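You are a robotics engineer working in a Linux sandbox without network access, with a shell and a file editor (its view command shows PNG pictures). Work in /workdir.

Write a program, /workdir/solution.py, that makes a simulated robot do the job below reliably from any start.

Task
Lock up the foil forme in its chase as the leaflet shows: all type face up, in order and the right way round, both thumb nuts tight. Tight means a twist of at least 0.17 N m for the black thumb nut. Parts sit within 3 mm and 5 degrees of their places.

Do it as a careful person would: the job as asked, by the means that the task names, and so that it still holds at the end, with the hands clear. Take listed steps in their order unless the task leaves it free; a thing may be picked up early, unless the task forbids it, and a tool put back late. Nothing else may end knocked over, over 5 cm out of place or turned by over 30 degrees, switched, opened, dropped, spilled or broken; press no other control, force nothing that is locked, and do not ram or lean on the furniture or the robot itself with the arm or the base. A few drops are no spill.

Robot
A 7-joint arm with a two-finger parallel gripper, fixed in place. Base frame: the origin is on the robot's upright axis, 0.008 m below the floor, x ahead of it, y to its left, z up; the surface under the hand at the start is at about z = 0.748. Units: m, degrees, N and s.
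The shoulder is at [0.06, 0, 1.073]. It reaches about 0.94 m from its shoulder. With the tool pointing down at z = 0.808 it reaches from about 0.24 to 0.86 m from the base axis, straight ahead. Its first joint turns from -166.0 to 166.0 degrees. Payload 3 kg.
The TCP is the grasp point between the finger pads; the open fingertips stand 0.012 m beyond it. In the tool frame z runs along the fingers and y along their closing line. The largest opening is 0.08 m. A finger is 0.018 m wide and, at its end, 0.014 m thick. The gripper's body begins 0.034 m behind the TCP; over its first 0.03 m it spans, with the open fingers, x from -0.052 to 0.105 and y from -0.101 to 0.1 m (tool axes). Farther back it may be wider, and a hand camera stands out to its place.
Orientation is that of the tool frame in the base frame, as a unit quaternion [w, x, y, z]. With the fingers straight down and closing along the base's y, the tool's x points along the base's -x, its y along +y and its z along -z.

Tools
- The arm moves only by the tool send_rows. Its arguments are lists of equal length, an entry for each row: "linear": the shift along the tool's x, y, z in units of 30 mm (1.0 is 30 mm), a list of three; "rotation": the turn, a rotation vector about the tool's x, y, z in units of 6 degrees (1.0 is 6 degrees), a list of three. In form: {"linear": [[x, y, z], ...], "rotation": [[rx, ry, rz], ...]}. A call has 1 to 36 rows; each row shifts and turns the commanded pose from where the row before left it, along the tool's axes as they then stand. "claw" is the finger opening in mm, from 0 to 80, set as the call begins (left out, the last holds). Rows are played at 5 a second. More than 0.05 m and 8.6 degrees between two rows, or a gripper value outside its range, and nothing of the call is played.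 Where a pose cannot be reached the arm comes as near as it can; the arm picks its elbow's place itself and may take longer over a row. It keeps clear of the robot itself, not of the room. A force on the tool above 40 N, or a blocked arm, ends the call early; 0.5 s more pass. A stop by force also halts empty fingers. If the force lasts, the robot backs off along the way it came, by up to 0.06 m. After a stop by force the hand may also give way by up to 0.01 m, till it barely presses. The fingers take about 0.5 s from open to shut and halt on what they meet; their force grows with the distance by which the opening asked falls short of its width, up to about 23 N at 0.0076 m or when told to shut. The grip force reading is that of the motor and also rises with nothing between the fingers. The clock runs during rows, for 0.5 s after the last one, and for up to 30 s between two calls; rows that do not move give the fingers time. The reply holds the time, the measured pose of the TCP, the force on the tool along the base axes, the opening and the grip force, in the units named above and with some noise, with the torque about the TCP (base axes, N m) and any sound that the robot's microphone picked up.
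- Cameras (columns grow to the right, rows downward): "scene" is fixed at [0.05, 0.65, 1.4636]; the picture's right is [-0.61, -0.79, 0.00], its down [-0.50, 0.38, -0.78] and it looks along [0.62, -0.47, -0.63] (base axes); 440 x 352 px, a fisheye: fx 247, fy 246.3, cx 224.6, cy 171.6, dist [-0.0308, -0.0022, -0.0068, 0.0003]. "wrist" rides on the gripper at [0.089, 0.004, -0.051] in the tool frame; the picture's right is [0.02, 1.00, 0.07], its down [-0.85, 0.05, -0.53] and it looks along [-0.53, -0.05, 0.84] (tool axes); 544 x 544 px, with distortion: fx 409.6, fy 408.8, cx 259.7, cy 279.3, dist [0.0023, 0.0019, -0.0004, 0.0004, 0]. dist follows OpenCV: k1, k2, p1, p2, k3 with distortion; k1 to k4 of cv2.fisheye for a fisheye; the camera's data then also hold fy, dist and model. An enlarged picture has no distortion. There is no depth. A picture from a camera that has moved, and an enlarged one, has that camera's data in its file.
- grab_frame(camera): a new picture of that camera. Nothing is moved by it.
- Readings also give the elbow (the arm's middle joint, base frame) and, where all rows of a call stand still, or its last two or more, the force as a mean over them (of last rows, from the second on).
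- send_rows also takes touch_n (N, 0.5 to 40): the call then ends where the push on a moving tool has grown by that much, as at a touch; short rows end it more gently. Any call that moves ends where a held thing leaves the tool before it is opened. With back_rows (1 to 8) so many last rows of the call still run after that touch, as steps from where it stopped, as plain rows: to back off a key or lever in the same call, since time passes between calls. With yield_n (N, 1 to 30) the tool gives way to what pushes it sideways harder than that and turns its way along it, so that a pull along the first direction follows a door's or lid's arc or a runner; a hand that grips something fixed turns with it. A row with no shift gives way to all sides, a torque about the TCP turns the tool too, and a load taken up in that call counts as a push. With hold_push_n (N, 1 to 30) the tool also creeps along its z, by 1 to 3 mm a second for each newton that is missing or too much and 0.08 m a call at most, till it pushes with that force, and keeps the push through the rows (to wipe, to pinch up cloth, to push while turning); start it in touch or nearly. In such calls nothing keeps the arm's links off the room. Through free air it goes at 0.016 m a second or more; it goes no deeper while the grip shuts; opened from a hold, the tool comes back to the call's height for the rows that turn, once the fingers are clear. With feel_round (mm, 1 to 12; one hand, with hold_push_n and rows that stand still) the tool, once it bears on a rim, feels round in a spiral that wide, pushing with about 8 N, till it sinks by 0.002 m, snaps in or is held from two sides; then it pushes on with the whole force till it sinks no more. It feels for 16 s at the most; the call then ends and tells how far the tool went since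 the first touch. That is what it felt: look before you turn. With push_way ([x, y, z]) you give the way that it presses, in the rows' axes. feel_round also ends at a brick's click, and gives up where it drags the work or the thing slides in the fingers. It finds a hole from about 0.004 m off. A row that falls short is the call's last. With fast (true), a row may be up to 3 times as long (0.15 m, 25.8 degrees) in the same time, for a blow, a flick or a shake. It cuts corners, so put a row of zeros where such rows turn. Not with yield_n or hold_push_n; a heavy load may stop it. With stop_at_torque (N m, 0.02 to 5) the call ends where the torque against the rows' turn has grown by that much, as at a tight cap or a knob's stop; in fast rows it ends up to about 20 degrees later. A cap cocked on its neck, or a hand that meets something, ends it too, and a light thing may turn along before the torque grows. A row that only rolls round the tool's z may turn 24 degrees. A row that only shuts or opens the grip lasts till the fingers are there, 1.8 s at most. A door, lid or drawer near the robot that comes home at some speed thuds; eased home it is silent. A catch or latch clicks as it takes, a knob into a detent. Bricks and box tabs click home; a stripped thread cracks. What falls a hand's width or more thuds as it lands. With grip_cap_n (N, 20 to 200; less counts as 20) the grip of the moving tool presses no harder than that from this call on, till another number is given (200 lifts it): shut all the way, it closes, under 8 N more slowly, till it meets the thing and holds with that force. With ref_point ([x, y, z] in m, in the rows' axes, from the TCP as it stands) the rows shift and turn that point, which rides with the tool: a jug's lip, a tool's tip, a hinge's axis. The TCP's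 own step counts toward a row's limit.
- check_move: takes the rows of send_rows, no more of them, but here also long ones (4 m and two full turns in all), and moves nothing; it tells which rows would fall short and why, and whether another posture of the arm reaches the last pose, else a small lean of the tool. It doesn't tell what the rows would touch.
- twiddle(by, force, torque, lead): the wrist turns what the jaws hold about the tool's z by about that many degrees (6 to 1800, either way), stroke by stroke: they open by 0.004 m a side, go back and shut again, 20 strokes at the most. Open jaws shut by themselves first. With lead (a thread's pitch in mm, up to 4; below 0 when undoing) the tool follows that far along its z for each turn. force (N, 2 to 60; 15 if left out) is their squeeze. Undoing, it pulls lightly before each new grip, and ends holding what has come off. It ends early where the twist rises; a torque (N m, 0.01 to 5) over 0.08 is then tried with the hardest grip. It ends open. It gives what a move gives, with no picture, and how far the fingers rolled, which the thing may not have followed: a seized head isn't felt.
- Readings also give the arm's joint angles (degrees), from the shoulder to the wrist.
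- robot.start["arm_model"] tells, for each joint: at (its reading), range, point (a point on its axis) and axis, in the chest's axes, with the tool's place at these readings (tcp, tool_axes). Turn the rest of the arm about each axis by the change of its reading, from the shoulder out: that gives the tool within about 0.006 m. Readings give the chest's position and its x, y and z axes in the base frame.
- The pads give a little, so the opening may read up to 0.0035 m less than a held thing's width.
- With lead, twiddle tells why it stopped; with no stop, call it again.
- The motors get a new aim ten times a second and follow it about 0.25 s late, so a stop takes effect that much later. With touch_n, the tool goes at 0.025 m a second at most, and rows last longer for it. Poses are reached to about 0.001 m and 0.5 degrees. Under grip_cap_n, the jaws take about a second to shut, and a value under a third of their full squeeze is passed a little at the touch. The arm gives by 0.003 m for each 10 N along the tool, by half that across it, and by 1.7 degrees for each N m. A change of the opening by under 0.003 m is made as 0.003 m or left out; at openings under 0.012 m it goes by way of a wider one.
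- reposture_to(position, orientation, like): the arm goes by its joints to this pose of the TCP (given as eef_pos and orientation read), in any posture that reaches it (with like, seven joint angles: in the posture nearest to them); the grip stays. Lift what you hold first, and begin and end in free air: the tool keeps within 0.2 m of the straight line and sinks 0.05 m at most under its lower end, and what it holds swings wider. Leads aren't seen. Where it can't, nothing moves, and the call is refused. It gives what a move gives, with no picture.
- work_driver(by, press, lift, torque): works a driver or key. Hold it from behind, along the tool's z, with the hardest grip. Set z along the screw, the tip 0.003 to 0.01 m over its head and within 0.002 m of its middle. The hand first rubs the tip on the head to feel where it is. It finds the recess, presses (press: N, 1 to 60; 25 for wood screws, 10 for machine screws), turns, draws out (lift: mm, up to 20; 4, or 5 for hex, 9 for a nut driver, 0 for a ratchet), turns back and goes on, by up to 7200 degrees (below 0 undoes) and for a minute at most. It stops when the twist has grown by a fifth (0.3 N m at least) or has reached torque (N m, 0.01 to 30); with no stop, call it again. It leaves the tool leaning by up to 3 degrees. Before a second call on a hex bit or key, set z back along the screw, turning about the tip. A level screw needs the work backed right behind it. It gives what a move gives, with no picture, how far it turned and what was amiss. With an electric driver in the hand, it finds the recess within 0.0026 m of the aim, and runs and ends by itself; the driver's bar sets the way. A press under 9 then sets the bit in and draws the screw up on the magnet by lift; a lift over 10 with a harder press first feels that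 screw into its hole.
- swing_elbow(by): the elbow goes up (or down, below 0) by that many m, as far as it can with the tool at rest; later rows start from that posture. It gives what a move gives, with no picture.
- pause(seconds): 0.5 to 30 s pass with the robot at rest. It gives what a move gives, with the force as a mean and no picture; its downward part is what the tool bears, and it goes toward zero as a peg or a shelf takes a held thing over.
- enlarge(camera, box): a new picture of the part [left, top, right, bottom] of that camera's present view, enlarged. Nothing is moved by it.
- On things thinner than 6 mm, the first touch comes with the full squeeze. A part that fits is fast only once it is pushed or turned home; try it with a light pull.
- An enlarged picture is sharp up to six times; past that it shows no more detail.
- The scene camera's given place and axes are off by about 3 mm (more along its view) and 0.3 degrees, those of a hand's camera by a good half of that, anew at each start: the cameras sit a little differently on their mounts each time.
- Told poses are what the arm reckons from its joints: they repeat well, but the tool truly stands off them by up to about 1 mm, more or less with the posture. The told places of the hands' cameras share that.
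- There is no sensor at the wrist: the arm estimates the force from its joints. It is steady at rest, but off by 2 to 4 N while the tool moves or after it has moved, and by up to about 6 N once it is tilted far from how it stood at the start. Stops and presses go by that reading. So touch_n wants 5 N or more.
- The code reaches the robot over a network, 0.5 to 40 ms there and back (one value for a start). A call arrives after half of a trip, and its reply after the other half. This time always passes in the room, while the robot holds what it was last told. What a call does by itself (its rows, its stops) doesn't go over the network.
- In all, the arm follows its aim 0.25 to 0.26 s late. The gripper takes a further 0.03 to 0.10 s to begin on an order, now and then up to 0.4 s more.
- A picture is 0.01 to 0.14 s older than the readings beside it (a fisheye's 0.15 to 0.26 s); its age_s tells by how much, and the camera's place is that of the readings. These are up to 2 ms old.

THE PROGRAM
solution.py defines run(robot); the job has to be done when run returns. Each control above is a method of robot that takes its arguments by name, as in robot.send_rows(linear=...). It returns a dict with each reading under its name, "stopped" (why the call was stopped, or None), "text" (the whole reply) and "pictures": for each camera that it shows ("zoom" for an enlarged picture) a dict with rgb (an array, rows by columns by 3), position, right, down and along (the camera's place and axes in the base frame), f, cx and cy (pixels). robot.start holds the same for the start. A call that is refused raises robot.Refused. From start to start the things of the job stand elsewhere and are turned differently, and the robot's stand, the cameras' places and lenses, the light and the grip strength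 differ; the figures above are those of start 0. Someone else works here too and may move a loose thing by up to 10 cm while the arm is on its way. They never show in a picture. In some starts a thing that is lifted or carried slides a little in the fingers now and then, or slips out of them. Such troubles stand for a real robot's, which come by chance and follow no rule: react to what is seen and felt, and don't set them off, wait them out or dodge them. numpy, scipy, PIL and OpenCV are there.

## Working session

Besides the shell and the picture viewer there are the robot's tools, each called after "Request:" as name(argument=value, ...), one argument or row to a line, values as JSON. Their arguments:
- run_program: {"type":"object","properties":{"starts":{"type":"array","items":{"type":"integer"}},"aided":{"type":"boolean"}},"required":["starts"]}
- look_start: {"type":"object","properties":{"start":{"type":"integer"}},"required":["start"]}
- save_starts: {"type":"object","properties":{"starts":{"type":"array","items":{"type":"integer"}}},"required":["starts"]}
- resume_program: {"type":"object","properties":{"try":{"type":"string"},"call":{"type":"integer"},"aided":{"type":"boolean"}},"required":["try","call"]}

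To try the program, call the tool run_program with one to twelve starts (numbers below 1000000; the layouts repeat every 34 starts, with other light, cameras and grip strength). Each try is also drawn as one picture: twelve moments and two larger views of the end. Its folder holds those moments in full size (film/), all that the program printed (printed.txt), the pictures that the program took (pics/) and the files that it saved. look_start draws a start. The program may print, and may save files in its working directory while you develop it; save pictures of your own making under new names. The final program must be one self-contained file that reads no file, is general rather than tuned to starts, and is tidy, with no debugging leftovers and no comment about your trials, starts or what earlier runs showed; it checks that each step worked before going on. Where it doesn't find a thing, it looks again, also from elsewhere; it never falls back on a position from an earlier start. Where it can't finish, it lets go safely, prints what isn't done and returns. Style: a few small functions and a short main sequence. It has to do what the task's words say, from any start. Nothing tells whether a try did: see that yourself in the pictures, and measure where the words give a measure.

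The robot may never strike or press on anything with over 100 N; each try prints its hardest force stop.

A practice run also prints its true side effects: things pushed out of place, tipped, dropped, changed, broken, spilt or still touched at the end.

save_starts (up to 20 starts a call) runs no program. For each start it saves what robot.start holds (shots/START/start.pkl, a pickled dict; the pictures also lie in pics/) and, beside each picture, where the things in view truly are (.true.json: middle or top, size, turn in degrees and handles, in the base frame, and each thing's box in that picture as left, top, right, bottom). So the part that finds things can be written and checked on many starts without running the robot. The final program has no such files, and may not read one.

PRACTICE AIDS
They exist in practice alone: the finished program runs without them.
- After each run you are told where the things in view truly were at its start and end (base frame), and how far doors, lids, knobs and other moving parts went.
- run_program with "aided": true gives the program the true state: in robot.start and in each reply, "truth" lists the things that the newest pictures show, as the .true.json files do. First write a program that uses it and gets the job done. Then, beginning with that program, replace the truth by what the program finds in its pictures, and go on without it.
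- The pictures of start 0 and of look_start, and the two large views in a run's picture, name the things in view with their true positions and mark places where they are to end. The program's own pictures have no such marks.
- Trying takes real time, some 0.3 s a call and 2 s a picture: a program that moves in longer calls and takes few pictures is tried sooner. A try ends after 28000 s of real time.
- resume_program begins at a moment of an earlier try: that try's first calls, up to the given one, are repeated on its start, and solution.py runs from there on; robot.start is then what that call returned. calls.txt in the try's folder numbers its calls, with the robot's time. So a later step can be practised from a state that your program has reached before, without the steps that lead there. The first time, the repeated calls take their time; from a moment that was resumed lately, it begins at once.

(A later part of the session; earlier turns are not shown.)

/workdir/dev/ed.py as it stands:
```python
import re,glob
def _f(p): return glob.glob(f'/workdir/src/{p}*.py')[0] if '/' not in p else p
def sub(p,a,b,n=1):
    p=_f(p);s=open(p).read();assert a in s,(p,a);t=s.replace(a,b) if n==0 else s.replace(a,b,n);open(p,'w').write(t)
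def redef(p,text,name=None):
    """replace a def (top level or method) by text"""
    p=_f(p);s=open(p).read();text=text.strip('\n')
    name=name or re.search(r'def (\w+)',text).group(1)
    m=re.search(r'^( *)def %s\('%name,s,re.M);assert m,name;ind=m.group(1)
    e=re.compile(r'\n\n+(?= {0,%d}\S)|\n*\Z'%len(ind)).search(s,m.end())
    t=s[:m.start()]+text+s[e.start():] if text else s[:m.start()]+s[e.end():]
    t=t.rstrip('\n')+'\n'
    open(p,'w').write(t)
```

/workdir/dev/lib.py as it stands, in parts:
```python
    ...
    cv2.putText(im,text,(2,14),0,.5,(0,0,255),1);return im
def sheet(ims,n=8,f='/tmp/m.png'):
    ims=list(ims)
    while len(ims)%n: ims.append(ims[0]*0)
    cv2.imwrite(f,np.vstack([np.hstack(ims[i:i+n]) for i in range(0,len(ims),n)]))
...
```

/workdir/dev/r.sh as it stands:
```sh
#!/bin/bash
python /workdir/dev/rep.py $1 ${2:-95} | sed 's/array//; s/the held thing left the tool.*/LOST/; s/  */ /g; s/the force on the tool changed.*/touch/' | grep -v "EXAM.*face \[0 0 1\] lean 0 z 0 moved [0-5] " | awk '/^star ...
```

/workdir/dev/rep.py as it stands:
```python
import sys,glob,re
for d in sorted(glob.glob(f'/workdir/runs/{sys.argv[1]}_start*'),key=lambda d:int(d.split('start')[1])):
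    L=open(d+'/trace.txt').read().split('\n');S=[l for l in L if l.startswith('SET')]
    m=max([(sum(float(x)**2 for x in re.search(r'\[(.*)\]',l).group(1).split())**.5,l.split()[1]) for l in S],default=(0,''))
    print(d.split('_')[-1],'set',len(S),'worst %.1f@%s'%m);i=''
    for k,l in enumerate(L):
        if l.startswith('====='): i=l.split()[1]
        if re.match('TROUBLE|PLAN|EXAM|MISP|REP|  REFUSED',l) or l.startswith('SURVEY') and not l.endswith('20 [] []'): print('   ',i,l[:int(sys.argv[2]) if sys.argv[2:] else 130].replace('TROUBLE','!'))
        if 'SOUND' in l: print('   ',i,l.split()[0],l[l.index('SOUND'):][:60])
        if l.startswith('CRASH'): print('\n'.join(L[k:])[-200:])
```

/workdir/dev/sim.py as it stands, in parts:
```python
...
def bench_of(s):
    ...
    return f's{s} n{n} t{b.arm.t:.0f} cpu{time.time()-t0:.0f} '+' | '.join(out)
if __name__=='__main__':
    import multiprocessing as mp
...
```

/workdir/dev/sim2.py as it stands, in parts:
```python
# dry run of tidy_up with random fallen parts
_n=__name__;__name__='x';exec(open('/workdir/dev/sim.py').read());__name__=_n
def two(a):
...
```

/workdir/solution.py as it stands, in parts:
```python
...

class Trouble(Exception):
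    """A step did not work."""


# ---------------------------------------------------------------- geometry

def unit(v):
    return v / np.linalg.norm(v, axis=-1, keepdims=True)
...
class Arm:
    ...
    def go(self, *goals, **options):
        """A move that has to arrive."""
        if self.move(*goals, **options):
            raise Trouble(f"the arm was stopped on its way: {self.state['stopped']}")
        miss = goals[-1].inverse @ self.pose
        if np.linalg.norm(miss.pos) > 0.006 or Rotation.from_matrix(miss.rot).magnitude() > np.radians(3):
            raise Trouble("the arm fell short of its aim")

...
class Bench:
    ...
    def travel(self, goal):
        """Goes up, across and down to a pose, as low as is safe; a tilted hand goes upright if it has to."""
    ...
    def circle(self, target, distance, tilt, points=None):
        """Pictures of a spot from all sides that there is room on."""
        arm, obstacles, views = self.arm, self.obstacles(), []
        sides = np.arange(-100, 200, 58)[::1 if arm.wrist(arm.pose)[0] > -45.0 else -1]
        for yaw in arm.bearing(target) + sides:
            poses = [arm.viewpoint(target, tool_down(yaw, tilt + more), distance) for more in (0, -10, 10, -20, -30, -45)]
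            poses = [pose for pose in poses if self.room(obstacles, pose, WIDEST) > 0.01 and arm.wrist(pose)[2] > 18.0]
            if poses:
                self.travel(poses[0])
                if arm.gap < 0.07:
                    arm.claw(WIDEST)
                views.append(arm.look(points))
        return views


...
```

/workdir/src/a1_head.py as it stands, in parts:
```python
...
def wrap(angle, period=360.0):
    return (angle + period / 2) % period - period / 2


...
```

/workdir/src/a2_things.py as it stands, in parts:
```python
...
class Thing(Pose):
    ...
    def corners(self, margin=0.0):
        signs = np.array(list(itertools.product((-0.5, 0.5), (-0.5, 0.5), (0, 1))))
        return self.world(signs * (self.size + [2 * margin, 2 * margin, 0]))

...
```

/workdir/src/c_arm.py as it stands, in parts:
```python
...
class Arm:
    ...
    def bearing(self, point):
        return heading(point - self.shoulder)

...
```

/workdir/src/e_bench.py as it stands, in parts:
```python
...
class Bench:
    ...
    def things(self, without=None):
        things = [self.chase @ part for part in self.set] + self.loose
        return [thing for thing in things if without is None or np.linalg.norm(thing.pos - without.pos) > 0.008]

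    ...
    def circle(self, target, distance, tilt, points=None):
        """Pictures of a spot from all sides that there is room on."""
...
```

View /workdir/runs/030_start4/pics/000_scene.png

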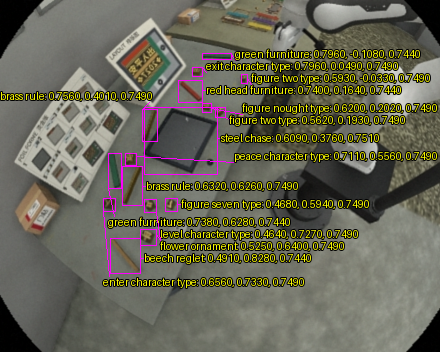

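```bash
cd /workdir && cat > dev/map.py <<'EOF'
# map.py START : top view of a surveyed bench
exec(open('/workdir/dev/sim.py').read().split("if __name__")[0])
def mapim(b,centre,half,extra=(),px=900):
    im=np.full((px,px,3),255,np.uint8);sc=px/(2*half)
    P=lambda p:np.int32(np.round(np.stack([px/2-(np.asarray(p)[...,1]-centre[1])*sc,px/2-(np.asarray(p)[...,0]-centre[0])*sc],-1)))
    for r in (.8,.85,.9,.95,1.0): cv2.circle(im,tuple(P([.06,0,0]).tolist()),int(r*sc),(220,220,220),1,cv2.LINE_AA)
    for p in b.tall:
        h=(p[2]-b.table);cv2.circle(im,tuple(P(p).tolist()),1,(255,int(min(230,h*1500)),int(min(230,h*1500))),-1)
    col=dict(red=(0,0,220),green=(0,160,0),reglet=(40,100,160),rule=(0,180,220),chase=(0,0,0))
    for t in [b.chase]+b.things():
        cv2.polylines(im,[P(t.corners()[[0,2,6,4]])],True,col.get(t.kind,(120,120,120)),1,cv2.LINE_AA);cv2.putText(im,t.kind,tuple((P(t.pos)+[-15,4]).tolist()),0,.35,(0,0,0),1,cv2.LINE_AA)
    for t,c in extra: cv2.polylines(im,[P(t.corners()[[0,2,6,4]])],True,c,1,cv2.LINE_AA)
    return im
if __name__=='__main__':
    b=bench_of(int(sys.argv[1]));cv2.imwrite('/tmp/m.png',mapim(b,b.chase.pos,.75))
    for t in b.loose: print(t.kind,'r %.3f bearing %.0f yaw-rel %.0f'%(np.linalg.norm((t.pos-b.arm.shoulder)[:2]),b.arm.bearing(t.pos),wrap(t.yaw-b.arm.bearing(t.pos),180)))
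EOF
python dev/map.py 4
```

```text
Traceback (most recent call last):
  File "/workdir/dev/map.py", line 15, in <module>
    b=bench_of(int(sys.argv[1]));cv2.imwrite('/tmp/m.png',mapim(b,b.chase.pos,.75))
  File "<string>", line 32, in bench_of
  File "<string>", line 19, in load2
FileNotFoundError: [Errno 2] No such file or directory: '/workdir/runs/009_start4/log.pkl'
```

View /tmp/m.png

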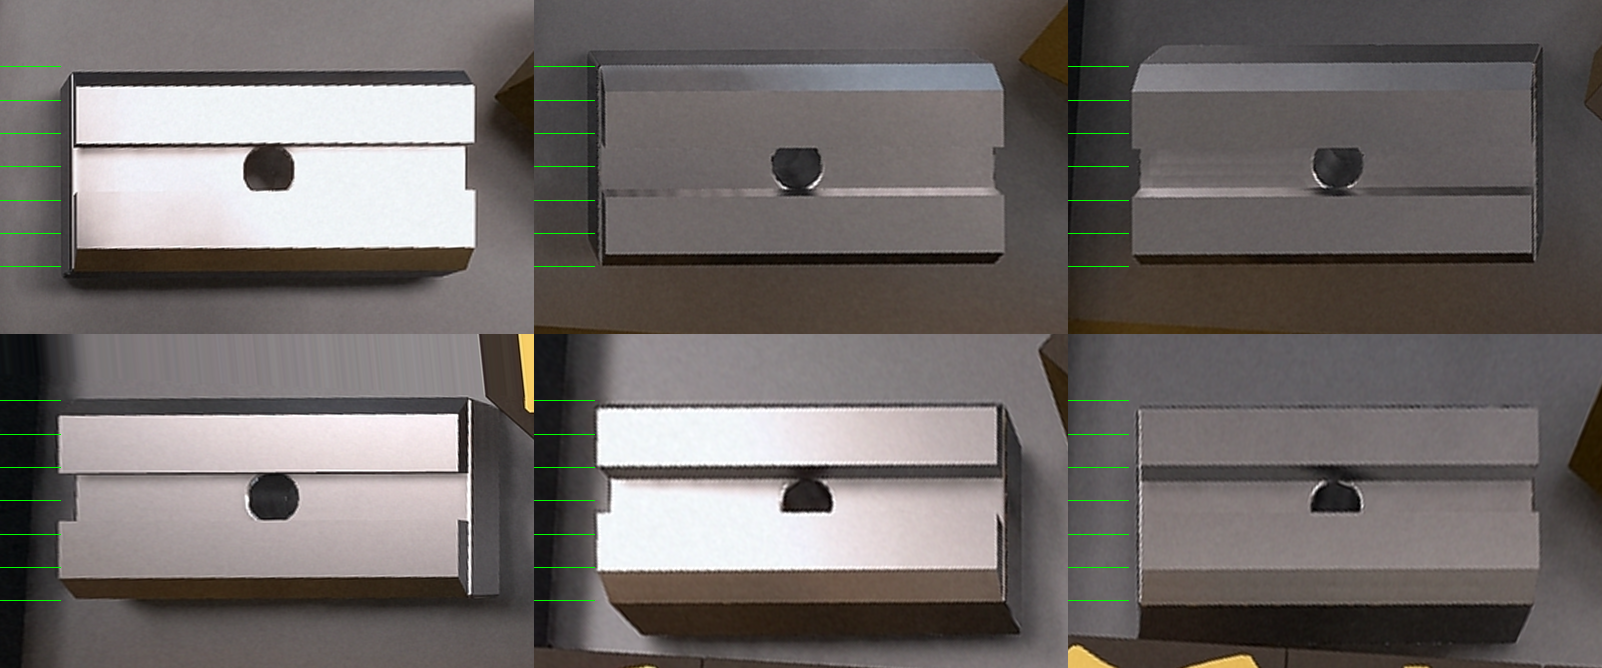

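```bash
cd /workdir && python - <<'EOF'
import sys;sys.path.insert(0,'dev')
from ed import *
sub('a1','''class Trouble(Exception):
    """A step did not work."""
''','''class Trouble(Exception):
    """A step did not work."""


class FellShort(Trouble):
    """The arm met nothing, but did not quite get to its aim."""
''')
sub('c_','raise Trouble("the arm fell short of its aim")','raise FellShort("the arm fell short of its aim")')
sub('e_','''                self.travel(poses[0])
                if arm.gap''','''                with contextlib.suppress(FellShort):
                    self.travel(poses[0])
                if arm.gap''')
EOF
cat src/*.py dev/trace.py > solution.py && python -c "import solution" && echo ok
```

```text
ok
```

Request:
run_program(
  starts=[20,21,22,23,24,25,26,27,28,29,30,4],
)

```text
start 20: the program ran to its end; ended at 2174 s after 1198 calls; force stops 0; side effects: none; picture: runs/031_start20/film.png
truly, at the start (base frame, m): steel chase middle [0.31, 0.551, 0.749], turned -37.0 degrees; red head furniture middle [0.329, 0.772, 0.742], turned -103.0 degrees; beech reglet middle [0.445, 0.656, 0.742], turned 133.0 degrees; green furniture middle [-0.103, 0.804, 0.742], turned 61.0 degrees; green furniture middle [0.592, 0.391, 0.742], turned -50.0 degrees; brass rule middle [0.018, 0.783, 0.747], turned 47.0 degrees; brass rule middle [0.643, 0.255, 0.747], turned 172.0 degrees; peace character type middle [0.074, 0.709, 0.747], turned -58.0 degrees; level character type middle [0.405, 0.259, 0.747], turned -129.0 degrees; enter character type middle [0.502, 0.558, 0.747], turned -10.0 degrees; exit character type middle [0.136, 0.732, 0.747], turned -83.0 degrees; flower ornament middle [0.455, 0.453, 0.747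], turned 24.0 degrees; figure seven type middle [0.521, 0.308, 0.747], turned 103.0 degrees; figure two type middle [0.394, 0.422, 0.747], turned 147.0 degrees; figure nought type middle [0.058, 0.604, 0.747], turned 169.0 degrees; figure two type middle [0.248, 0.727, 0.747], turned -86.0 degrees
truly, at the end (base frame, m): steel chase middle [0.31, 0.551, 0.749], turned -37.0 degrees; red head furniture middle [0.335, 0.631, 0.75], turned -37.0 degrees; beech reglet middle [0.297, 0.58, 0.75], turned -37.0 degrees; green furniture middle [0.364, 0.529, 0.75], turned 53.0 degrees; green furniture middle [0.261, 0.532, 0.75], turned 143.0 degrees; brass rule middle [0.326, 0.619, 0.755], turned -37.0 degrees; brass rule middle [0.272, 0.547, 0.755], turned -37.0 degrees; peace character type middle [0.269, 0.632, 0.755], turned -37.0 degrees; level character type middle [0.297, 0.61, 0.755], turned -37.0 degrees; enter character type middle [0.326, 0.589, 0.755], turned -37.0 degrees; exit character type middle [0.355, 0.567, 0.755], turned -37.0 degrees; flower ornament middle [0.331, 0.529, 0.755], turned 143.0 degrees; figure seven type middle [0.258, 0.584, 0.755], turned -37.0 degrees; figure two type middle [0.311, 0.544, 0.755], turned -37.0 degrees; figure nought type middle [0.293, 0.557, 0.755], turned -37.0 degrees; figure two type middle [0.276, 0.57, 0.755], turned -37.0 degrees

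start 21: the program ran to its end; ended at 1616 s after 902 calls; force stops 0; side effects: none; picture: runs/031_start21/film.png
truly, at the start (base frame, m): steel chase middle [0.454, 0.375, 0.76], turned 53.0 degrees; red head furniture middle [0.348, 0.611, 0.753], turned 11.0 degrees; beech reglet middle [0.703, -0.015, 0.753], turned -110.0 degrees; green furniture middle [0.061, 0.693, 0.753], turned 141.0 degrees; green furniture middle [0.727, 0.334, 0.753], turned -42.0 degrees; brass rule middle [0.19, 0.672, 0.759], turned 127.0 degrees; brass rule middle [0.741, 0.183, 0.759], turned -96.0 degrees; peace character type middle [0.155, 0.541, 0.759], turned 77.0 degrees; level character type middle [0.312, 0.469, 0.759], turned 160.0 degrees; enter character type middle [0.63, 0.252, 0.759], turned -45.0 degrees; exit character type middle [0.155, 0.449, 0.759], turned -67.0 degrees; flower ornament middle [0.395, 0.566, 0.759], turned -45.0 degrees; figure seven type middle [0.586, 0.075, 0.759], turned -41.0 degrees; figure two type middle [0.581, 0.305, 0.759], turned -130.0 degrees; figure nought type middle [0.605, 0.466, 0.759], turned -159.0 degrees; figure two type middle [0.209, 0.394, 0.759], turned -48.0 degrees
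truly, at the end (base frame, m): steel chase middle [0.454, 0.375, 0.76], turned 53.0 degrees; red head furniture middle [0.375, 0.401, 0.761], turned 53.0 degrees; beech reglet middle [0.425, 0.363, 0.761], turned -127.0 degrees; green furniture middle [0.473, 0.326, 0.761], turned 53.0 degrees; green furniture middle [0.476, 0.429, 0.761], turned -37.0 degrees; brass rule middle [0.387, 0.392, 0.767], turned 53.0 degrees; brass rule middle [0.458, 0.337, 0.767], turned -127.0 degrees; peace character type middle [0.373, 0.335, 0.767], turned 53.0 degrees; level character type middle [0.395, 0.363, 0.767], turned 53.0 degrees; enter character type middle [0.417, 0.392, 0.767], turned 53.0 degrees; exit character type middle [0.438, 0.42, 0.767], turned 53.0 degrees; flower ornament middle [0.477, 0.396, 0.767], turned -127.0 degrees; figure seven type middle [0.421, 0.324, 0.767], turned 53.0 degrees; figure two type middle [0.435, 0.341, 0.767], turned 53.0 degrees; figure nought type middle [0.448, 0.359, 0.767], turned -127.0 degrees; figure two type middle [0.462, 0.376, 0.767], turned 53.0 degrees

start 22: the program ran to its end; ended at 1772 s after 1003 calls; force stops 0; side effects: none; picture: runs/031_start22/film.png
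truly, at the start (base frame, m): steel chase middle [0.471, 0.344, 0.754], turned -60.0 degrees; red head furniture middle [0.714, 0.198, 0.747], turned 110.0 degrees; beech reglet middle [0.463, 0.651, 0.747], turned -54.0 degrees; green furniture middle [0.753, -0.024, 0.747], turned 135.0 degrees; green furniture middle [0.404, 0.618, 0.747], turned 123.0 degrees; brass rule middle [0.328, 0.59, 0.752], turned 131.0 degrees; brass rule middle [0.638, -0.102, 0.752], turned -171.0 degrees; peace character type middle [0.283, 0.313, 0.752], turned -133.0 degrees; level character type middle [0.285, 0.528, 0.752], turned 63.0 degrees; enter character type middle [0.685, 0.137, 0.752], turned 1.0 degrees; exit character type middle [0.22, 0.604, 0.752], turned -22.0 degrees; flower ornament middle [0.571, 0.204, 0.752], turned -14.0 degrees; figure seven type middle [0.615, 0.134, 0.752], turned 6.0 degrees; figure two type middle [0.421, 0.492, 0.752], turned -18.0 degrees; figure nought type middle [0.518, 0.01, 0.752], turned 104.0 degrees; figure two type middle [0.202, 0.488, 0.752], turned 105.0 degrees
truly, at the end (base frame, m): steel chase middle [0.471, 0.343, 0.754], turned -60.0 degrees; red head furniture middle [0.526, 0.407, 0.755], turned -60.0 degrees; beech reglet middle [0.471, 0.375, 0.755], turned 120.0 degrees; green furniture middle [0.419, 0.345, 0.755], turned -60.0 degrees; green furniture middle [0.513, 0.302, 0.755], turned 30.0 degrees; brass rule middle [0.434, 0.354, 0.76], turned -60.0 degrees; brass rule middle [0.513, 0.399, 0.76], turned 120.0 degrees; peace character type middle [0.465, 0.434, 0.76], turned -60.0 degrees; level character type middle [0.483, 0.403, 0.76], turned -60.0 degrees; enter character type middle [0.501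, 0.372, 0.76], turned -60.0 degrees; exit character type middle [0.519, 0.34, 0.76], turned -60.0 degrees; flower ornament middle [0.482, 0.314, 0.76], turned 120.0 degrees; figure seven type middle [0.436, 0.393, 0.76], turned -60.0 degrees; figure two type middle [0.469, 0.336, 0.76], turned -60.0 degrees; figure nought type middle [0.458, 0.355, 0.76], turned -60.0 degrees; figure two type middle [0.447, 0.374, 0.76], turned -60.0 degrees

start 23: the program ran to its end; ended at 1792 s after 989 calls; force stops 0; side effects: none; picture: runs/031_start23/film.png
truly, at the start (base frame, m): steel chase middle [0.436, 0.464, 0.755], turned 129.0 degrees; red head furniture middle [0.347, 0.793, 0.748], turned 163.0 degrees; beech reglet middle [0.698, 0.391, 0.748], turned -77.0 degrees; green furniture middle [0.056, 0.765, 0.748], turned -62.0 degrees; green furniture middle [0.741, 0.118, 0.748], turned 180.0 degrees; brass rule middle [0.473, 0.649, 0.753], turned 123.0 degrees; brass rule middle [0.732, 0.282, 0.753], turned 35.0 degrees; peace character type middle [0.616, 0.17, 0.753], turned -62.0 degrees; level character type middle [0.526, 0.316, 0.753], turned -90.0 degrees; enter character type middle [0.569, 0.374, 0.753], turned 38.0 degrees; exit character type middle [0.284, 0.658, 0.753], turned 51.0 degrees; flower ornament middle [0.112, 0.603, 0.753], turned 175.0 degrees; figure seven type middle [0.551, 0.149, 0.753], turned -159.0 degrees; figure two type middle [0.501, 0.253, 0.753], turned 39.0 degrees; figure nought type middle [0.262, 0.59, 0.753], turned 62.0 degrees; figure two type middle [0.143, 0.747, 0.753], turned 123.0 degrees
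truly, at the end (base frame, m): steel chase middle [0.436, 0.464, 0.755], turned 129.0 degrees; red head furniture middle [0.392, 0.392, 0.756], turned 129.0 degrees; beech reglet middle [0.441, 0.432, 0.756], turned -51.0 degrees; green furniture middle [0.488, 0.47, 0.756], turned 129.0 degrees; green furniture middle [0.389, 0.498, 0.756], turned 39.0 degrees; brass rule middle [0.474, 0.458, 0.761], turned 129.0 degrees; brass rule middle [0.404, 0.402, 0.761], turned 129.0 degrees; peace character type middle [0.456, 0.375, 0.761], turned 129.0 degrees; level character type middle [0.434, 0.403, 0.761], turned 129.0 degrees; enter character type middle [0.411, 0.431, 0.761], turned 129.0 degrees; exit character type middle [0.388, 0.459, 0.761], turned 129.0 degrees; flower ornament middle [0.421, 0.49, 0.761], turned 129.0 degrees; figure seven type middle [0.478, 0.42, 0.761], turned 129.0 degrees; figure two type middle [0.464, 0.437, 0.761], turned 129.0 degrees; figure nought type middle [0.45, 0.454, 0.761], turned 129.0 degrees; figure two type middle [0.437, 0.471, 0.761], turned 129.0 degrees

start 24: the program ran to its end; ended at 1798 s after 990 calls; force stops 0; side effects: none; picture: runs/031_start24/film.png
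truly, at the start (base frame, m): steel chase middle [0.605, 0.235, 0.758], turned -93.0 degrees; red head furniture middle [0.654, 0.436, 0.751], turned 104.0 degrees; beech reglet middle [0.298, 0.64, 0.751], turned 18.0 degrees; green furniture middle [0.746, -0.084, 0.751], turned -50.0 degrees; green furniture middle [0.503, -0.271, 0.751], turned -111.0 degrees; brass rule middle [0.538, 0.612, 0.757], turned 44.0 degrees; brass rule middle [0.646, -0.026, 0.757], turned -51.0 degrees; peace character type middle [0.283, 0.493, 0.757], turned 26.0 degrees; level character type middle [0.381, 0.511, 0.757], turned -161.0 degrees; enter character type middle [0.428, -0.044, 0.757], turned -105.0 degrees; exit character type middle [0.582, -0.121, 0.757], turned -148.0 degrees; flower ornament middle [0.347, 0.405, 0.757], turned 59.0 degrees; figure seven type middle [0.428, 0.172, 0.757], turned 9.0 degrees; figure two type middle [0.416, -0.173, 0.757], turned 16.0 degrees; figure nought type middle [0.463, 0.348, 0.757], turned 147.0 degrees; figure two type middle [0.52, -0.069, 0.757], turned 100.0 degrees
truly, at the end (base frame, m): steel chase middle [0.606, 0.235, 0.758], turned -93.0 degrees; red head furniture middle [0.686, 0.258, 0.759], turned 87.0 degrees; beech reglet middle [0.623, 0.262, 0.759], turned -93.0 degrees; green furniture middle [0.618, 0.178, 0.759], turned -3.0 degrees; green furniture middle [0.563, 0.265, 0.759], turned 87.0 degrees; brass rule middle [0.581, 0.264, 0.765], turned -93.0 degrees; brass rule middle [0.671, 0.259, 0.765], turned 87.0 degrees; peace character type middle [0.65, 0.315, 0.765], turned -93.0 degrees; level character type middle [0.648, 0.279, 0.765], turned -93.0 degrees; enter character type middle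 [0.646, 0.243, 0.765], turned -93.0 degrees; exit character type middle [0.644, 0.207, 0.765], turned -93.0 degrees; flower ornament middle [0.599, 0.205, 0.765], turned -93.0 degrees; figure seven type middle [0.604, 0.296, 0.765], turned -93.0 degrees; figure two type middle [0.6, 0.23, 0.765], turned -93.0 degrees; figure nought type middle [0.601, 0.252, 0.765], turned -93.0 degrees; figure two type middle [0.603, 0.274, 0.765], turned -93.0 degrees

start 25: the program ran to its end; ended at 1992 s after 1144 calls; force stops 0; side effects: none; picture: runs/031_start25/film.png
truly, at the start (base frame, m): steel chase middle [0.454, 0.397, 0.752], turned -38.0 degrees; red head furniture middle [0.786, 0.232, 0.745], turned -9.0 degrees; green furniture middle [0.675, 0.046, 0.745], turned 119.0 degrees; green furniture middle [0.414, 0.743, 0.745], turned 145.0 degrees; brass rule middle [0.435, 0.63, 0.751], turned 132.0 degrees; brass rule middle [0.707, 0.303, 0.751], turned -128.0 degrees; peace character type middle [0.662, 0.377, 0.751], turned 57.0 degrees; level character type middle [0.284, 0.51, 0.751], turned 140.0 degrees; enter character type middle [0.753, 0.141, 0.751], turned 23.0 degrees; exit character type middle [0.537, 0.242, 0.751], turned 84.0 degrees; flower ornament middle [0.266, 0.415, 0.751], turned -159.0 degrees; figure seven type middle [0.452, 0.217, 0.751], turned 15.0 degrees; figure two type middle [0.314, 0.614, 0.751], turned -39.0 degrees; figure nought type middle [0.216, 0.633, 0.751], turned -123.0 degrees; figure two type middle [0.122, 0.576, 0.751], turned -100.0 degrees; flower ornament middle [0.741, 0.061, 0.751], turned 169.0 degrees
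truly, at the end (base frame, m): steel chase middle [0.454, 0.397, 0.752], turned -38.0 degrees; red head furniture middle [0.481, 0.476, 0.753], turned 142.0 degrees; beech reglet middle [0.442, 0.427, 0.753], turned 142.0 degrees; green furniture middle [0.405, 0.379, 0.753], turned -38.0 degrees; green furniture middle [0.508, 0.374, 0.753], turned 52.0 degrees; brass rule middle [0.471, 0.465, 0.759], turned -38.0 degrees; brass rule middle [0.416, 0.394, 0.759], turned 142.0 degrees; peace character type middle [0.414, 0.479, 0.759], turned -38.0 degrees; level character type middle [0.443, 0.457, 0.759], turned -38.0 degrees; enter character type middle [0.471, 0.434, 0.759], turned -38.0 degrees; exit character type middle [0.5, 0.412, 0.759], turned -38.0 degrees; flower ornament middle [0.383, 0.446, 0.759], turned 142.0 degrees; figure seven type middle [0.403, 0.431, 0.759], turned -38.0 degrees; figure two type middle [0.455, 0.39, 0.759], turned -38.0 degrees; figure nought type middle [0.438, 0.404, 0.759], turned 142.0 degrees; figure two type middle [0.42, 0.417, 0.759], turned -38.0 degrees

start 26: the program ran to its end; ended at 2283 s after 1260 calls; force stops 0; side effects: none; picture: runs/031_start26/film.png
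truly, at the start (base frame, m): steel chase middle [0.435, 0.51, 0.756], turned -50.0 degrees; red head furniture middle [0.634, 0.571, 0.749], turned 7.0 degrees; beech reglet middle [0.336, 0.81, 0.749], turned 129.0 degrees; green furniture middle [0.047, 0.807, 0.749], turned 128.0 degrees; green furniture middle [0.738, 0.414, 0.749], turned -131.0 degrees; brass rule middle [0.488, 0.66, 0.755], turned -47.0 degrees; brass rule middle [0.765, 0.109, 0.755], turned -150.0 degrees; peace character type middle [0.257, 0.657, 0.755], turned 9.0 degrees; level character type middle [0.279, 0.587, 0.755], turned 67.0 degrees; enter character type middle [0.249, 0.464, 0.755], turned -105.0 degrees; exit character type middle [0.647, 0.446, 0.755], turned 125.0 degrees; flower ornament middle [0.627, 0.237, 0.755], turned 128.0 degrees; figure seven type middle [0.592, 0.384, 0.755], turned -177.0 degrees; figure nought type middle [0.467, 0.313, 0.755], turned -15.0 degrees; figure two type middle [0.521, 0.307, 0.755], turned 157.0 degrees; wedge quoin middle [0.158, 0.7, 0.749], turned 33.0 degrees
truly, at the end (base frame, m): steel chase middle [0.435, 0.51, 0.756], turned -50.0 degrees; red head furniture middle [0.478, 0.581, 0.757], turned 130.0 degrees; beech reglet middle [0.429, 0.541, 0.757], turned 130.0 degrees; green furniture middle [0.482, 0.476, 0.757], turned 40.0 degrees; green furniture middle [0.383, 0.503, 0.757], turned -50.0 degrees; brass rule middle [0.397, 0.514, 0.763], turned -50.0 degrees; brass rule middle [0.466, 0.572, 0.763], turned 130.0 degrees; peace character type middle [0.413, 0.598, 0.763], turned -50.0 degrees; level character type middle [0.436, 0.57, 0.763], turned -50.0 degrees; enter character type middle [0.459, 0.543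, 0.763], turned -50.0 degrees; exit character type middle [0.482, 0.515, 0.763], turned -50.0 degrees; flower ornament middle [0.376, 0.572, 0.763], turned -50.0 degrees; figure seven type middle [0.392, 0.553, 0.763], turned -50.0 degrees; figure two type middle [0.406, 0.536, 0.763], turned -50.0 degrees; figure nought type middle [0.42, 0.519, 0.763], turned 130.0 degrees; figure two type middle [0.434, 0.502, 0.763], turned -50.0 degrees

start 27: the program ran to its end; ended at 1834 s after 1004 calls; force stops 0; side effects: none; picture: runs/031_start27/film.png
truly, at the start (base frame, m): steel chase middle [0.323, 0.457, 0.752], turned -34.0 degrees; red head furniture middle [0.242, 0.684, 0.745], turned -17.0 degrees; beech reglet middle [0.681, 0.275, 0.745], turned 27.0 degrees; green furniture middle [-0.033, 0.587, 0.745], turned 149.0 degrees; green furniture middle [0.602, 0.195, 0.745], turned 173.0 degrees; brass rule middle [0.099, 0.797, 0.751], turned 116.0 degrees; brass rule middle [0.594, 0.463, 0.751], turned 154.0 degrees; peace character type middle [0.017, 0.656, 0.751], turned 126.0 degrees; level character type middle [0.452, 0.26, 0.751], turned 32.0 degrees; enter character type middle [0.076, 0.574, 0.751], turned -67.0 degrees; exit character type middle [0.117, 0.5, 0.751], turned -14.0 degrees; flower ornament middle [0.519, 0.339, 0.751], turned 4.0 degrees; figure seven type middle [0.004, 0.46, 0.751], turned -84.0 degrees; figure two type middle [0.172, 0.578, 0.751], turned 102.0 degrees; figure nought type middle [0.555, 0.122, 0.751], turned 40.0 degrees; figure two type middle [0.443, 0.16, 0.751], turned 12.0 degrees
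truly, at the end (base frame, m): steel chase middle [0.323, 0.457, 0.752], turned -34.0 degrees; red head furniture middle [0.344, 0.538, 0.753], turned 146.0 degrees; beech reglet middle [0.309, 0.486, 0.753], turned -34.0 degrees; green furniture middle [0.275, 0.436, 0.753], turned -34.0 degrees; green furniture middle [0.378, 0.439, 0.753], turned 56.0 degrees; brass rule middle [0.336, 0.526, 0.759], turned 146.0 degrees; brass rule middle [0.285, 0.451, 0.759], turned -34.0 degrees; peace character type middle [0.278, 0.536, 0.759], turned -34.0 degrees; level character type middle [0.307, 0.516, 0.759], turned -34.0 degrees; enter character type middle [0.337, 0.496, 0.759], turned -34.0 degrees; exit character type middle [0.367, 0.475, 0.759], turned -34.0 degrees; flower ornament middle [0.249, 0.501, 0.759], turned -34.0 degrees; figure seven type middle [0.27, 0.487, 0.759], turned -34.0 degrees; figure two type middle [0.324, 0.45, 0.759], turned -34.0 degrees; figure nought type middle [0.306, 0.462, 0.759], turned -34.0 degrees; figure two type middle [0.288, 0.475, 0.759], turned -34.0 degrees

start 28: the program ran to its end; ended at 1356 s after 854 calls; force stops 0; side effects: none; picture: runs/031_start28/film.png
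truly, at the start (base frame, m): steel chase middle [0.55, 0.418, 0.752], turned 139.0 degrees; red head furniture middle [0.791, 0.178, 0.745], turned -107.0 degrees; beech reglet middle [0.328, 0.678, 0.745], turned 128.0 degrees; green furniture middle [0.12, 0.798, 0.745], turned 162.0 degrees; green furniture middle [0.738, 0.02, 0.745], turned -12.0 degrees; brass rule middle [0.473, 0.65, 0.751], turned 131.0 degrees; brass rule middle [0.701, 0.33, 0.751], turned 38.0 degrees; peace character type middle [0.245, 0.513, 0.751], turned 149.0 degrees; level character type middle [0.434, 0.24, 0.751], turned 172.0 degrees; enter character type middle [0.674, 0.215, 0.751], turned 102.0 degrees; exit character type middle [0.206, 0.591, 0.751], turned 95.0 degrees; flower ornament middle [0.305, 0.597, 0.751], turned -20.0 degrees; figure two type middle [0.74, 0.251, 0.751], turned -66.0 degrees; figure nought type middle [0.661, 0.107, 0.751], turned 72.0 degrees; flower ornament middle [0.547, 0.112, 0.751], turned 168.0 degrees; wedge quoin middle [0.342, 0.355, 0.745], turned -27.0 degrees
truly, at the end (base frame, m): steel chase middle [0.55, 0.418, 0.752], turned 139.0 degrees; red head furniture middle [0.519, 0.34, 0.753], turned -41.0 degrees; beech reglet middle [0.328, 0.678, 0.745], turned 128.0 degrees; green furniture middle [0.12, 0.798, 0.745], turned 162.0 degrees; green furniture middle [0.738, 0.02, 0.745], turned -12.0 degrees; brass rule middle [0.528, 0.352, 0.759], turned 139.0 degrees; brass rule middle [0.701, 0.33, 0.751], turned 38.0 degrees; peace character type middle [0.245, 0.513, 0.751], turned 149.0 degrees; level character type middle [0.434, 0.24, 0.751], turned 172.0 degrees; enter character type middle [0.674, 0.215, 0.751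], turned 102.0 degrees; exit character type middle [0.168, 0.651, 0.751], turned 46.0 degrees; flower ornament middle [0.305, 0.597, 0.751], turned -20.0 degrees; figure two type middle [0.74, 0.251, 0.751], turned -66.0 degrees; figure nought type middle [0.661, 0.107, 0.751], turned 72.0 degrees; figure two type middle [0.404, 0.493, 0.751], turned 54.0 degrees; flower ornament middle [0.547, 0.112, 0.751], turned 168.0 degrees
solution.py:717: RuntimeWarning: invalid value encountered in log
  light = np.log(view.sample(view.project(points)).mean(-1) + 15.0)
The forme is not locked up: there is no room to take the peace; still to be set: peace, level, enter, exit, reglet, flower, seven, two, nought, two, flower, rule, green, green, quoin, quoin, nut, nut

start 29: the program ran to its end; ended at 44 s after 29 calls; force stops 1, the hardest at 40 N; side effects: none; picture: runs/031_start29/film.png
truly, at the start (base frame, m): steel chase middle [0.408, 0.385, 0.756], turned -43.0 degrees; red head furniture middle [0.091, 0.793, 0.749], turned -174.0 degrees; beech reglet middle [0.638, 0.434, 0.749], turned 111.0 degrees; green furniture middle [0.214, 0.66, 0.749], turned -46.0 degrees; green furniture middle [0.703, 0.137, 0.749], turned -64.0 degrees; brass rule middle [0.43, 0.566, 0.754], turned 120.0 degrees; brass rule middle [0.62, 0.346, 0.754], turned -54.0 degrees; peace character type middle [0.563, 0.064, 0.754], turned 107.0 degrees; level character type middle [0.541, 0.211, 0.754], turned -91.0 degrees; enter character type middle [0.177, 0.406, 0.754], turned 134.0 degrees; exit character type middle [0.506, 0.262, 0.754], turned -147.0 degrees; flower ornament middle [0.51, 0.154, 0.754], turned -154.0 degrees; figure seven type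 middle [0.781, 0.347, 0.754], turned -113.0 degrees; figure two type middle [0.095, 0.472, 0.754], turned -9.0 degrees; figure nought type middle [0.298, 0.574, 0.754], turned 87.0 degrees; figure two type middle [0.025, 0.531, 0.754], turned -119.0 degrees
truly, at the end (base frame, m): steel chase middle [0.408, 0.385, 0.756], turned -43.0 degrees; red head furniture middle [0.091, 0.793, 0.749], turned -174.0 degrees; beech reglet middle [0.638, 0.434, 0.749], turned 111.0 degrees; green furniture middle [0.214, 0.66, 0.749], turned -46.0 degrees; green furniture middle [0.703, 0.137, 0.749], turned -64.0 degrees; brass rule middle [0.43, 0.566, 0.754], turned 120.0 degrees; brass rule middle [0.62, 0.346, 0.754], turned -54.0 degrees; level character type middle [0.541, 0.211, 0.754], turned -91.0 degrees; enter character type middle [0.177, 0.406, 0.754], turned 134.0 degrees; exit character type middle [0.506, 0.262, 0.754], turned -147.0 degrees; flower ornament middle [0.51, 0.154, 0.754], turned -154.0 degrees; figure seven type middle [0.781, 0.347, 0.754], turned -113.0 degrees; figure two type middle [0.095, 0.472, 0.754], turned -9.0 degrees; figure nought type middle [0.298, 0.574, 0.754], turned 87.0 degrees; figure two type middle [0.025, 0.531, 0.754], turned -119.0 degrees; flower ornament middle [0.142, 0.631, 0.754], turned -35.0 degrees
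The forme is not locked up: the arm was stopped on its way: stopped in row 1: the force on the tool passed its limit at 40 N (the readings are from after the stop); the commanded pose is now the measured one

start 30: the program ran to its end; ended at 2417 s after 1358 calls; force stops 0; side effects: none; picture: runs/031_start30/film.png
truly, at the start (base frame, m): steel chase middle [0.44, 0.505, 0.749], turned -46.0 degrees; red head furniture middle [0.278, 0.79, 0.742], turned -10.0 degrees; beech reglet middle [0.456, 0.176, 0.742], turned -164.0 degrees; green furniture middle [-0.043, 0.666, 0.742], turned -136.0 degrees; green furniture middle [0.743, 0.12, 0.742], turned -153.0 degrees; brass rule middle [0.289, 0.399, 0.748], turned 130.0 degrees; brass rule middle [0.5, 0.253, 0.748], turned -27.0 degrees; peace character type middle [0.623, 0.369, 0.748], turned 131.0 degrees; level character type middle [0.211, 0.482, 0.748], turned -166.0 degrees; enter character type middle [0.593, 0.158, 0.748], turned -48.0 degrees; exit character type middle [0.16, 0.569, 0.748], turned 139.0 degrees; flower ornament middle [0.269, 0.586, 0.748], turned 150.0 degrees; figure seven type middle [0.202, 0.611, 0.748], turned -117.0 degrees; figure two type middle [0.068, 0.538, 0.748], turned 157.0 degrees; figure nought type middle [0.268, 0.304, 0.748], turned 139.0 degrees; figure two type middle [0.624, 0.257, 0.748], turned -154.0 degrees
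truly, at the end (base frame, m): steel chase middle [0.44, 0.504, 0.749], turned -46.0 degrees; red head furniture middle [0.478, 0.579, 0.75], turned 134.0 degrees; beech reglet middle [0.433, 0.535, 0.75], turned 134.0 degrees; green furniture middle [0.389, 0.493, 0.75], turned 134.0 degrees; green furniture middle [0.49, 0.474, 0.75], turned -136.0 degrees; brass rule middle [0.467, 0.568, 0.756], turned -46.0 degrees; brass rule middle [0.402, 0.506, 0.756], turned 134.0 degrees; peace character type middle [0.412, 0.591, 0.756], turned -46.0 degrees; level character type middle [0.437, 0.565, 0.756], turned -46.0 degrees; enter character type middle [0.462, 0.538, 0.756], turned -46.0 degrees; exit character type middle [0.487, 0.512, 0.756], turned -46.0 degrees; flower ornament middle [0.377, 0.562, 0.756], turned -46.0 degrees; figure seven type middle [0.394, 0.544, 0.756], turned -46.0 degrees; figure two type middle [0.44, 0.497, 0.756], turned -46.0 degrees; figure nought type middle [0.425, 0.512, 0.756], turned -46.0 degrees; figure two type middle [0.41, 0.528, 0.756], turned -46.0 degrees

start 4: the program ran to its end; ended at 1683 s after 1115 calls; force stops 0; side effects: none; picture: runs/031_start4/film.png
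truly, at the start (base frame, m): steel chase middle [0.609, 0.376, 0.751], turned -77.0 degrees; red head furniture middle [0.74, 0.164, 0.744], turned 165.0 degrees; beech reglet middle [0.491, 0.828, 0.744], turned 173.0 degrees; green furniture middle [0.738, 0.628, 0.744], turned -32.0 degrees; green furniture middle [0.796, -0.108, 0.744], turned -149.0 degrees; brass rule middle [0.632, 0.626, 0.749], turned -70.0 degrees; brass rule middle [0.756, 0.401, 0.749], turned -62.0 degrees; peace character type middle [0.711, 0.556, 0.749], turned -137.0 degrees; level character type middle [0.464, 0.727, 0.749], turned -167.0 degrees; enter character type middle [0.656, 0.733, 0.749], turned 31.0 degrees; exit character type middle [0.796, 0.049, 0.749], turned -156.0 degrees; flower ornament middle [0.525, 0.64, 0.749], turned -22.0 degrees; figure seven type middle [0.468, 0.594, 0.749], turned 10.0 degrees; figure two type middle [0.593, -0.033, 0.749], turned 41.0 degrees; figure nought type middle [0.62, 0.202, 0.749], turned 106.0 degrees; figure two type middle [0.562, 0.193, 0.749], turned -4.0 degrees
truly, at the end (base frame, m): steel chase middle [0.609, 0.376, 0.751], turned -77.0 degrees; red head furniture middle [0.679, 0.421, 0.752], turned 103.0 degrees; beech reglet middle [0.491, 0.828, 0.744], turned 173.0 degrees; green furniture middle [0.738, 0.628, 0.744], turned -32.0 degrees; brass rule middle [0.597, 0.538, 0.749], turned -160.0 degrees; brass rule middle [0.665, 0.417, 0.757], turned 103.0 degrees; peace character type middle [0.629, 0.464, 0.757], turned -77.0 degrees; level character type middle [0.637, 0.429, 0.757], turned -77.0 degrees; enter character type middle [0.656, 0.733, 0.749], turned 31.0 degrees; exit character type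 middle [0.796, 0.049, 0.749], turned -156.0 degrees; flower ornament middle [0.525, 0.64, 0.749], turned -22.0 degrees; figure seven type middle [0.468, 0.594, 0.749], turned 10.0 degrees; figure two type middle [0.593, -0.033, 0.749], turned 41.0 degrees; figure nought type middle [0.62, 0.202, 0.749], turned 106.0 degrees; figure two type middle [0.562, 0.193, 0.749], turned -4.0 degrees; flower ornament middle [0.477, 0.165, 0.749], turned -118.0 degrees
The forme is not locked up: there is no room to take the enter; still to be set: enter, exit, reglet, flower, seven, two, nought, two, flower, rule, green, green, quoin, quoin, nut, nut
```

```bash
cd /workdir; dev/r.sh 031 130 16 | grep -v "MISPLACED \[15\(, 14\)\?\]"; cut -c1-200 runs/031_start29/trace.txt | tail -16
```

```text
start4 set 4 worst 1.0@3
 0 ! 138 lay_in the red did not get down to the floor
 0 SURVEY 185 20 [] [('red', ([-23.31, 55.55, 8. ]))]
 0 EXAM 197 red 1.13 face [0 0 1] lean 0 z 8 moved 0 chase -46 []
 0 PLAN lifts red tilts -0 -0
 1 PLAN lifts rule tilts -0 -0
 2 PLAN lifts peace tilts 30 30
 3 PLAN lifts level tilts -30 -30
 3 ! 339 carry_over/put_down/travel/go row 12: LOST
 4 PLAN lifts rule tilts -15 -15
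 4 ! 475 fetch there is no room to take the enter
 4 ! 552 fetch there is no room to take the enter
 4 ! 604 fetch there is no room to take the enter
 4 ! 677 fetch there is no room to take the enter
 4 ! 729 fetch there is no room to take the enter
 4 ! 781 fetch there is no room to take the enter
start20 set 20 worst 1.6@3
 0 ! 103 fetch/travel/go row 27: LOST
 0 SURVEY 138 20 [] [('red', ([-23.33, 71.03, 8. ]))]
 0 EXAM 151 red 1.15 face [0 0 1] lean 7 z 15 moved 11 chase -38 []
 0 PLAN lifts red tilts -5 -0
 9 ! 500 fetch/travel/go row 4: LOST
 9 SURVEY 559 19 ['two'] []
 9 EXAM 583 two 1.06 face [0 1 0] lean 0 z 0 moved 7 chase 13 []
 9 PLAN lifts two tilts -0 -0
 9 EXAM 619 two 1.09 face [ 0 -1 0] lean 0 z 0 moved 2 chase 41 []
 9 PLAN turnings two tilts 36 -26
 9 EXAM 661 two 0.97 face [0 0 1] lean 0 z 0 moved 7 chase 42 []
start21 set 20 worst 1.6@14
start22 set 20 worst 1.0@17
 17 ! 704 fetch/pick the fingers missed the quoin
start23 set 20 worst 1.2@9
 0 PLAN drag red
 0 ! 109 <genexpr>/make_room/shift_part/see the red is not where it was thought to be
start24 set 20 worst 1.2@11
 0 PLAN drag red
 11 PLAN lifts two tilts -15 -15
 18 ! 742 tighten/go the arm fell short of its aim
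start25 set 20 worst 1.3@13
 4 ! 237 fetch/pick the fingers missed the enter
 7 ! 377 fetch/travel/go row 17: LOST
 7 MISPLACED [6]
 15 PLAN drag green
 18 ! 902 tighten/go the arm fell short of its aim
start26 set 20 worst 1.4@14
 6 PLAN drag reglet
 6 ! 325 <genexpr>/make_room/shift_part/see the reglet is not where it was thought to be
 6 PLAN drag reglet
 6 ! 383 <genexpr>/make_room/shift_part/see the reglet is not where it was thought to be
 6 PLAN drag reglet
 6 ! 441 <genexpr>/make_room/shift_part/see the reglet is not where it was thought to be
 6 PLAN drag reglet
 6 ! 509 <genexpr>/make_room/shift_part/see the reglet is not where it was thought to be
 6 PLAN lifts reglet tilts -15 -15
 11 ! 740 fetch/pick/go row 6: LOST
start27 set 20 worst 1.5@13
 4 ! 239 fetch/travel/go row 6: LOST
 13 PLAN lifts rule tilts -15 -15
start28 set 2 worst 0.8@1
 0 ! 111 fetch/pick/go row 8: touch
 2 PLAN lifts exit tilts -0 -0
 2 ! 232 carry_over/put_down/travel/go row 4: LOST
 2 MISPLACED [0]
 2 PLAN lifts exit tilts -0 -0
 2 PLAN lifts two tilts -0 -0
 2 ! 335 fetch there is no room to take the peace
 2 MISPLACED [0]
 2 ! 388 fetch there is no room to take the peace
 2 MISPLACED [0]
 2 ! 435 fetch there is no room to take the peace
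 2 MISPLACED [0]
 2 ! 488 fetch there is no room to take the peace
 2 MISPLACED [0]
 2 ! 541 fetch there is no room to take the peace
start29 set 0 worst 0.0@
 ! 28 __init__/feel_table/go row 1: the force on the tool passed its limit at 40 N (the readings are from after the stop); th
start30 set 20 worst 1.5@13
 0 PLAN drag red
 0 ! 111 <genexpr>/make_room/shift_part/drag the part to be drawn along is not there
 0 PLAN drag red
 0 ! 172 <genexpr>/make_room/shift_part/see the red is not where it was thought to be
 4 ! 371 fetch/pick/go row 5: LOST
 4 ! 448 fetch/pick/go row 5: LOST
 9 ! 682 fetch/travel/go row 13: LOST
 12 PLAN lifts flower tilts -0 -0
 13 ! 905 fetch/travel/go row 6: LOST
  16 paus __init__/circle_chase/swing 0 {'seconds': 0.5} [430.6 350.4 962.4] F [0.1 1.7 0.2] T -0.05 w 80.0 g 0 q [ 33   2  10 133  -1  45 -84] 
  17 grab_frame __init__/circle_chase/look 
  18 repo __init__/circle_chase/swing 0  [409.8 384.8 967.1] F [-0.3 -0.2 -1.5] T -0.11 w 80.0 g 0 q [  34    0   14  139   -4   31 -167] 
  19 paus __init__/circle_chase/swing 0 {'seconds': 0.5} [409.7 384.8 967. ] F [-0.3 -0.1 -1.3] T -0.15 w 80.0 g 0 q [  34    0   14  139   -4   31 -167] 
  20 grab_frame __init__/circle_chase/look 
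  21 send __init__/circle_chase/go 25  [406.8 384.6 994.2] F [-0.5  1.3 -1.7] T -0.07 w 80.0 g 0 q [ 34   0  14 130   0  49   0] 
  22 grab_frame __init__/circle_chase/look 
  23 send __init__/circle_chase/go 7  [406.3 384.4 875.2] F [-1.3 -1.1  0.7] T 0.17 w 80.0 g 0 q [ 34  14  13 134  -6  33   4] 
  24 grab_frame __init__/circle_chase/look 
  25 send __init__/feel_table/claw 4 {'claw': 0.0} [406.3 384.4 875.4] F [-0.8 -1.2  0.2] T 0.12 w 0.0 g 20 q [ 34  14  13 134  -6  32   4] 
  26 send __init__/feel_table/touch 24 {'touch_n': 9} [409.1 385.  771.7] F [ 0.5 -1.2  0.2] T 0.16 w 0.0 g 19 q [ 37  29   9 131 -12  20   8] 
  27 send __init__/feel_table/touch 19 {'touch_n': 6} [408.2 385.4 763.3] F [-2.7 -0.6  3.9] T 0.04 w 0.0 g 20 q [ 38  30   9 131 -12  20   8] STOP row 11: the force on the tool changed by as much as 
  28 send __init__/feel_table/go 12  [408.4 385.5 763.4] F [-0.6  0.6 -1. ] T 0.17 w 0.0 g 0 q [ 38  30   8 131 -12  19   8] STOP row 1: the force on the tool passed its limit at 40 N (the 
TROUBLE 28 __init__/feel_table/go row 1: the force on the tool passed its limit at 40 N (the readings are from after the stop); the commanded pose is now the mea
  29 send  11  [408.4 385.1 999.8] F [ 0.2 -0.1 -0.8] T -0.06 w 0.0 g 0 q [ 32   0  16 130   0  50   0] 
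END
```

```bash
cd /workdir && tail -5 runs/031_start29/calls.txt | cut -c1-400; ls runs/009_start2; grep -n -i "stop" runs/009_start2/calls.txt | cut -c1-300 | head; cat runs/009_start2/printed.txt | head -20 | cut -c1-300; grep -h "passed its limit" runs/*/trace.txt | cut -c1-200 | grep -v TROUBLE; grep -h "feel_table/go" runs/031*/trace.txt | cut -c1-160
```

```text
25 32.0 s send_rows
26 37.4 s send_rows
27 40.1 s send_rows
28 40.8 s send_rows
29 43.6 s send_rows
calls.txt
film
film.png
log.pkl
pics
printed.txt
solution.py
  119 send lay_in/let_go/claw 4 {'claw': 21.1} [457.3 493.2 752. ] F [ 1.4  1.  -0.7] T 0.07 w 26.1 g 0 q [ 60  44  -9 105  11  31  94] STOP row 2: the force on the tool passed its limit at 40 N (the 
  28 send __init__/feel_table/go 12  [408.4 385.5 763.4] F [-0.6  0.6 -1. ] T 0.17 w 0.0 g 0 q [ 38  30   8 131 -12  19   8] STOP row 1: the force on the tool passed its limit at 40 N (the 
  37 send __init__/feel_table/go 12  [ 309.3  551.3 1006.7] F [-1.9  1.2  2.2] T -0.06 w 0.0 g 29 q [ 60  13   6 111  -2  56   1] 
  28 send __init__/feel_table/go 12  [ 454.3  374.6 1017.8] F [-0.9  0.5 -0.5] T -0.17 w 0.0 g 34 q [ 26   3  18 124  -1  54   0] 
  31 send __init__/feel_table/go 12  [ 470.6  344.7 1011.2] F [-0.2  2.4 -0.7] T 0.06 w 0.0 g 22 q [ 31   2  10 126   0  53   1] 
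  28 send __init__/feel_table/go 12  [ 435.9  462.6 1012.6] F [-0.2 -0.9 -1.7] T 0.02 w 0.0 g 21 q [ 35  12  16 112  -4  56   3] 
  31 send __init__/feel_table/go 12  [ 606.2  234.  1015.2] F [1.7 1.1 0.4] T 0.12 w 0.0 g 33 q [ 19  11   4 113  -1  56   0] 
  34 send __init__/feel_table/go 12  [ 454.1  397.5 1009.7] F [3.  0.8 2.7] T -0.04 w 0.0 g 19 q [ 32   6  14 121  -1  53   1] 
  28 send __init__/feel_table/go 12  [ 434.2  510.2 1013.6] F [-0.7  1.8 -0.8] T 0.04 w 0.0 g 16 q [ 54  17   0 104   0  58   0] 
  28 send __init__/feel_table/go 12  [ 322.7  455.8 1009.6] F [-0.6  0.4 -0.1] T 0.02 w 0.0 g 16 q [ 44   0  16 128   0  52   0] 
  31 send __init__/feel_table/go 12  [ 551.5  416.4 1010.2] F [-0.4  1.1  0. ] T 0.01 w 0.0 g 32 q [ 38  20   3 101  -1  59   1] 
  28 send __init__/feel_table/go 12  [408.4 385.5 763.4] F [-0.6  0.6 -1. ] T 0.17 w 0.0 g 0 q [ 38  30   8 131 -12  19   8] STOP row 1: the force on the tool p
TROUBLE 28 __init__/feel_table/go row 1: the force on the tool passed its limit at 40 N (the readings are from after the stop); the commanded pose is now the me
  34 send __init__/feel_table/go 12  [ 441.2  504.  1006.7] F [-2.   1.  -0.8] T -0.01 w 0.0 g 30 q [ 52  18   1 105   0  58   0] 
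  31 send __init__/feel_table/go 12  [ 608.4  374.7 1008.1] F [ 0.   0.8 -1.1] T -0.07 w 0.0 g 26 q [37 23 -3 96  1 61 -1] 
```

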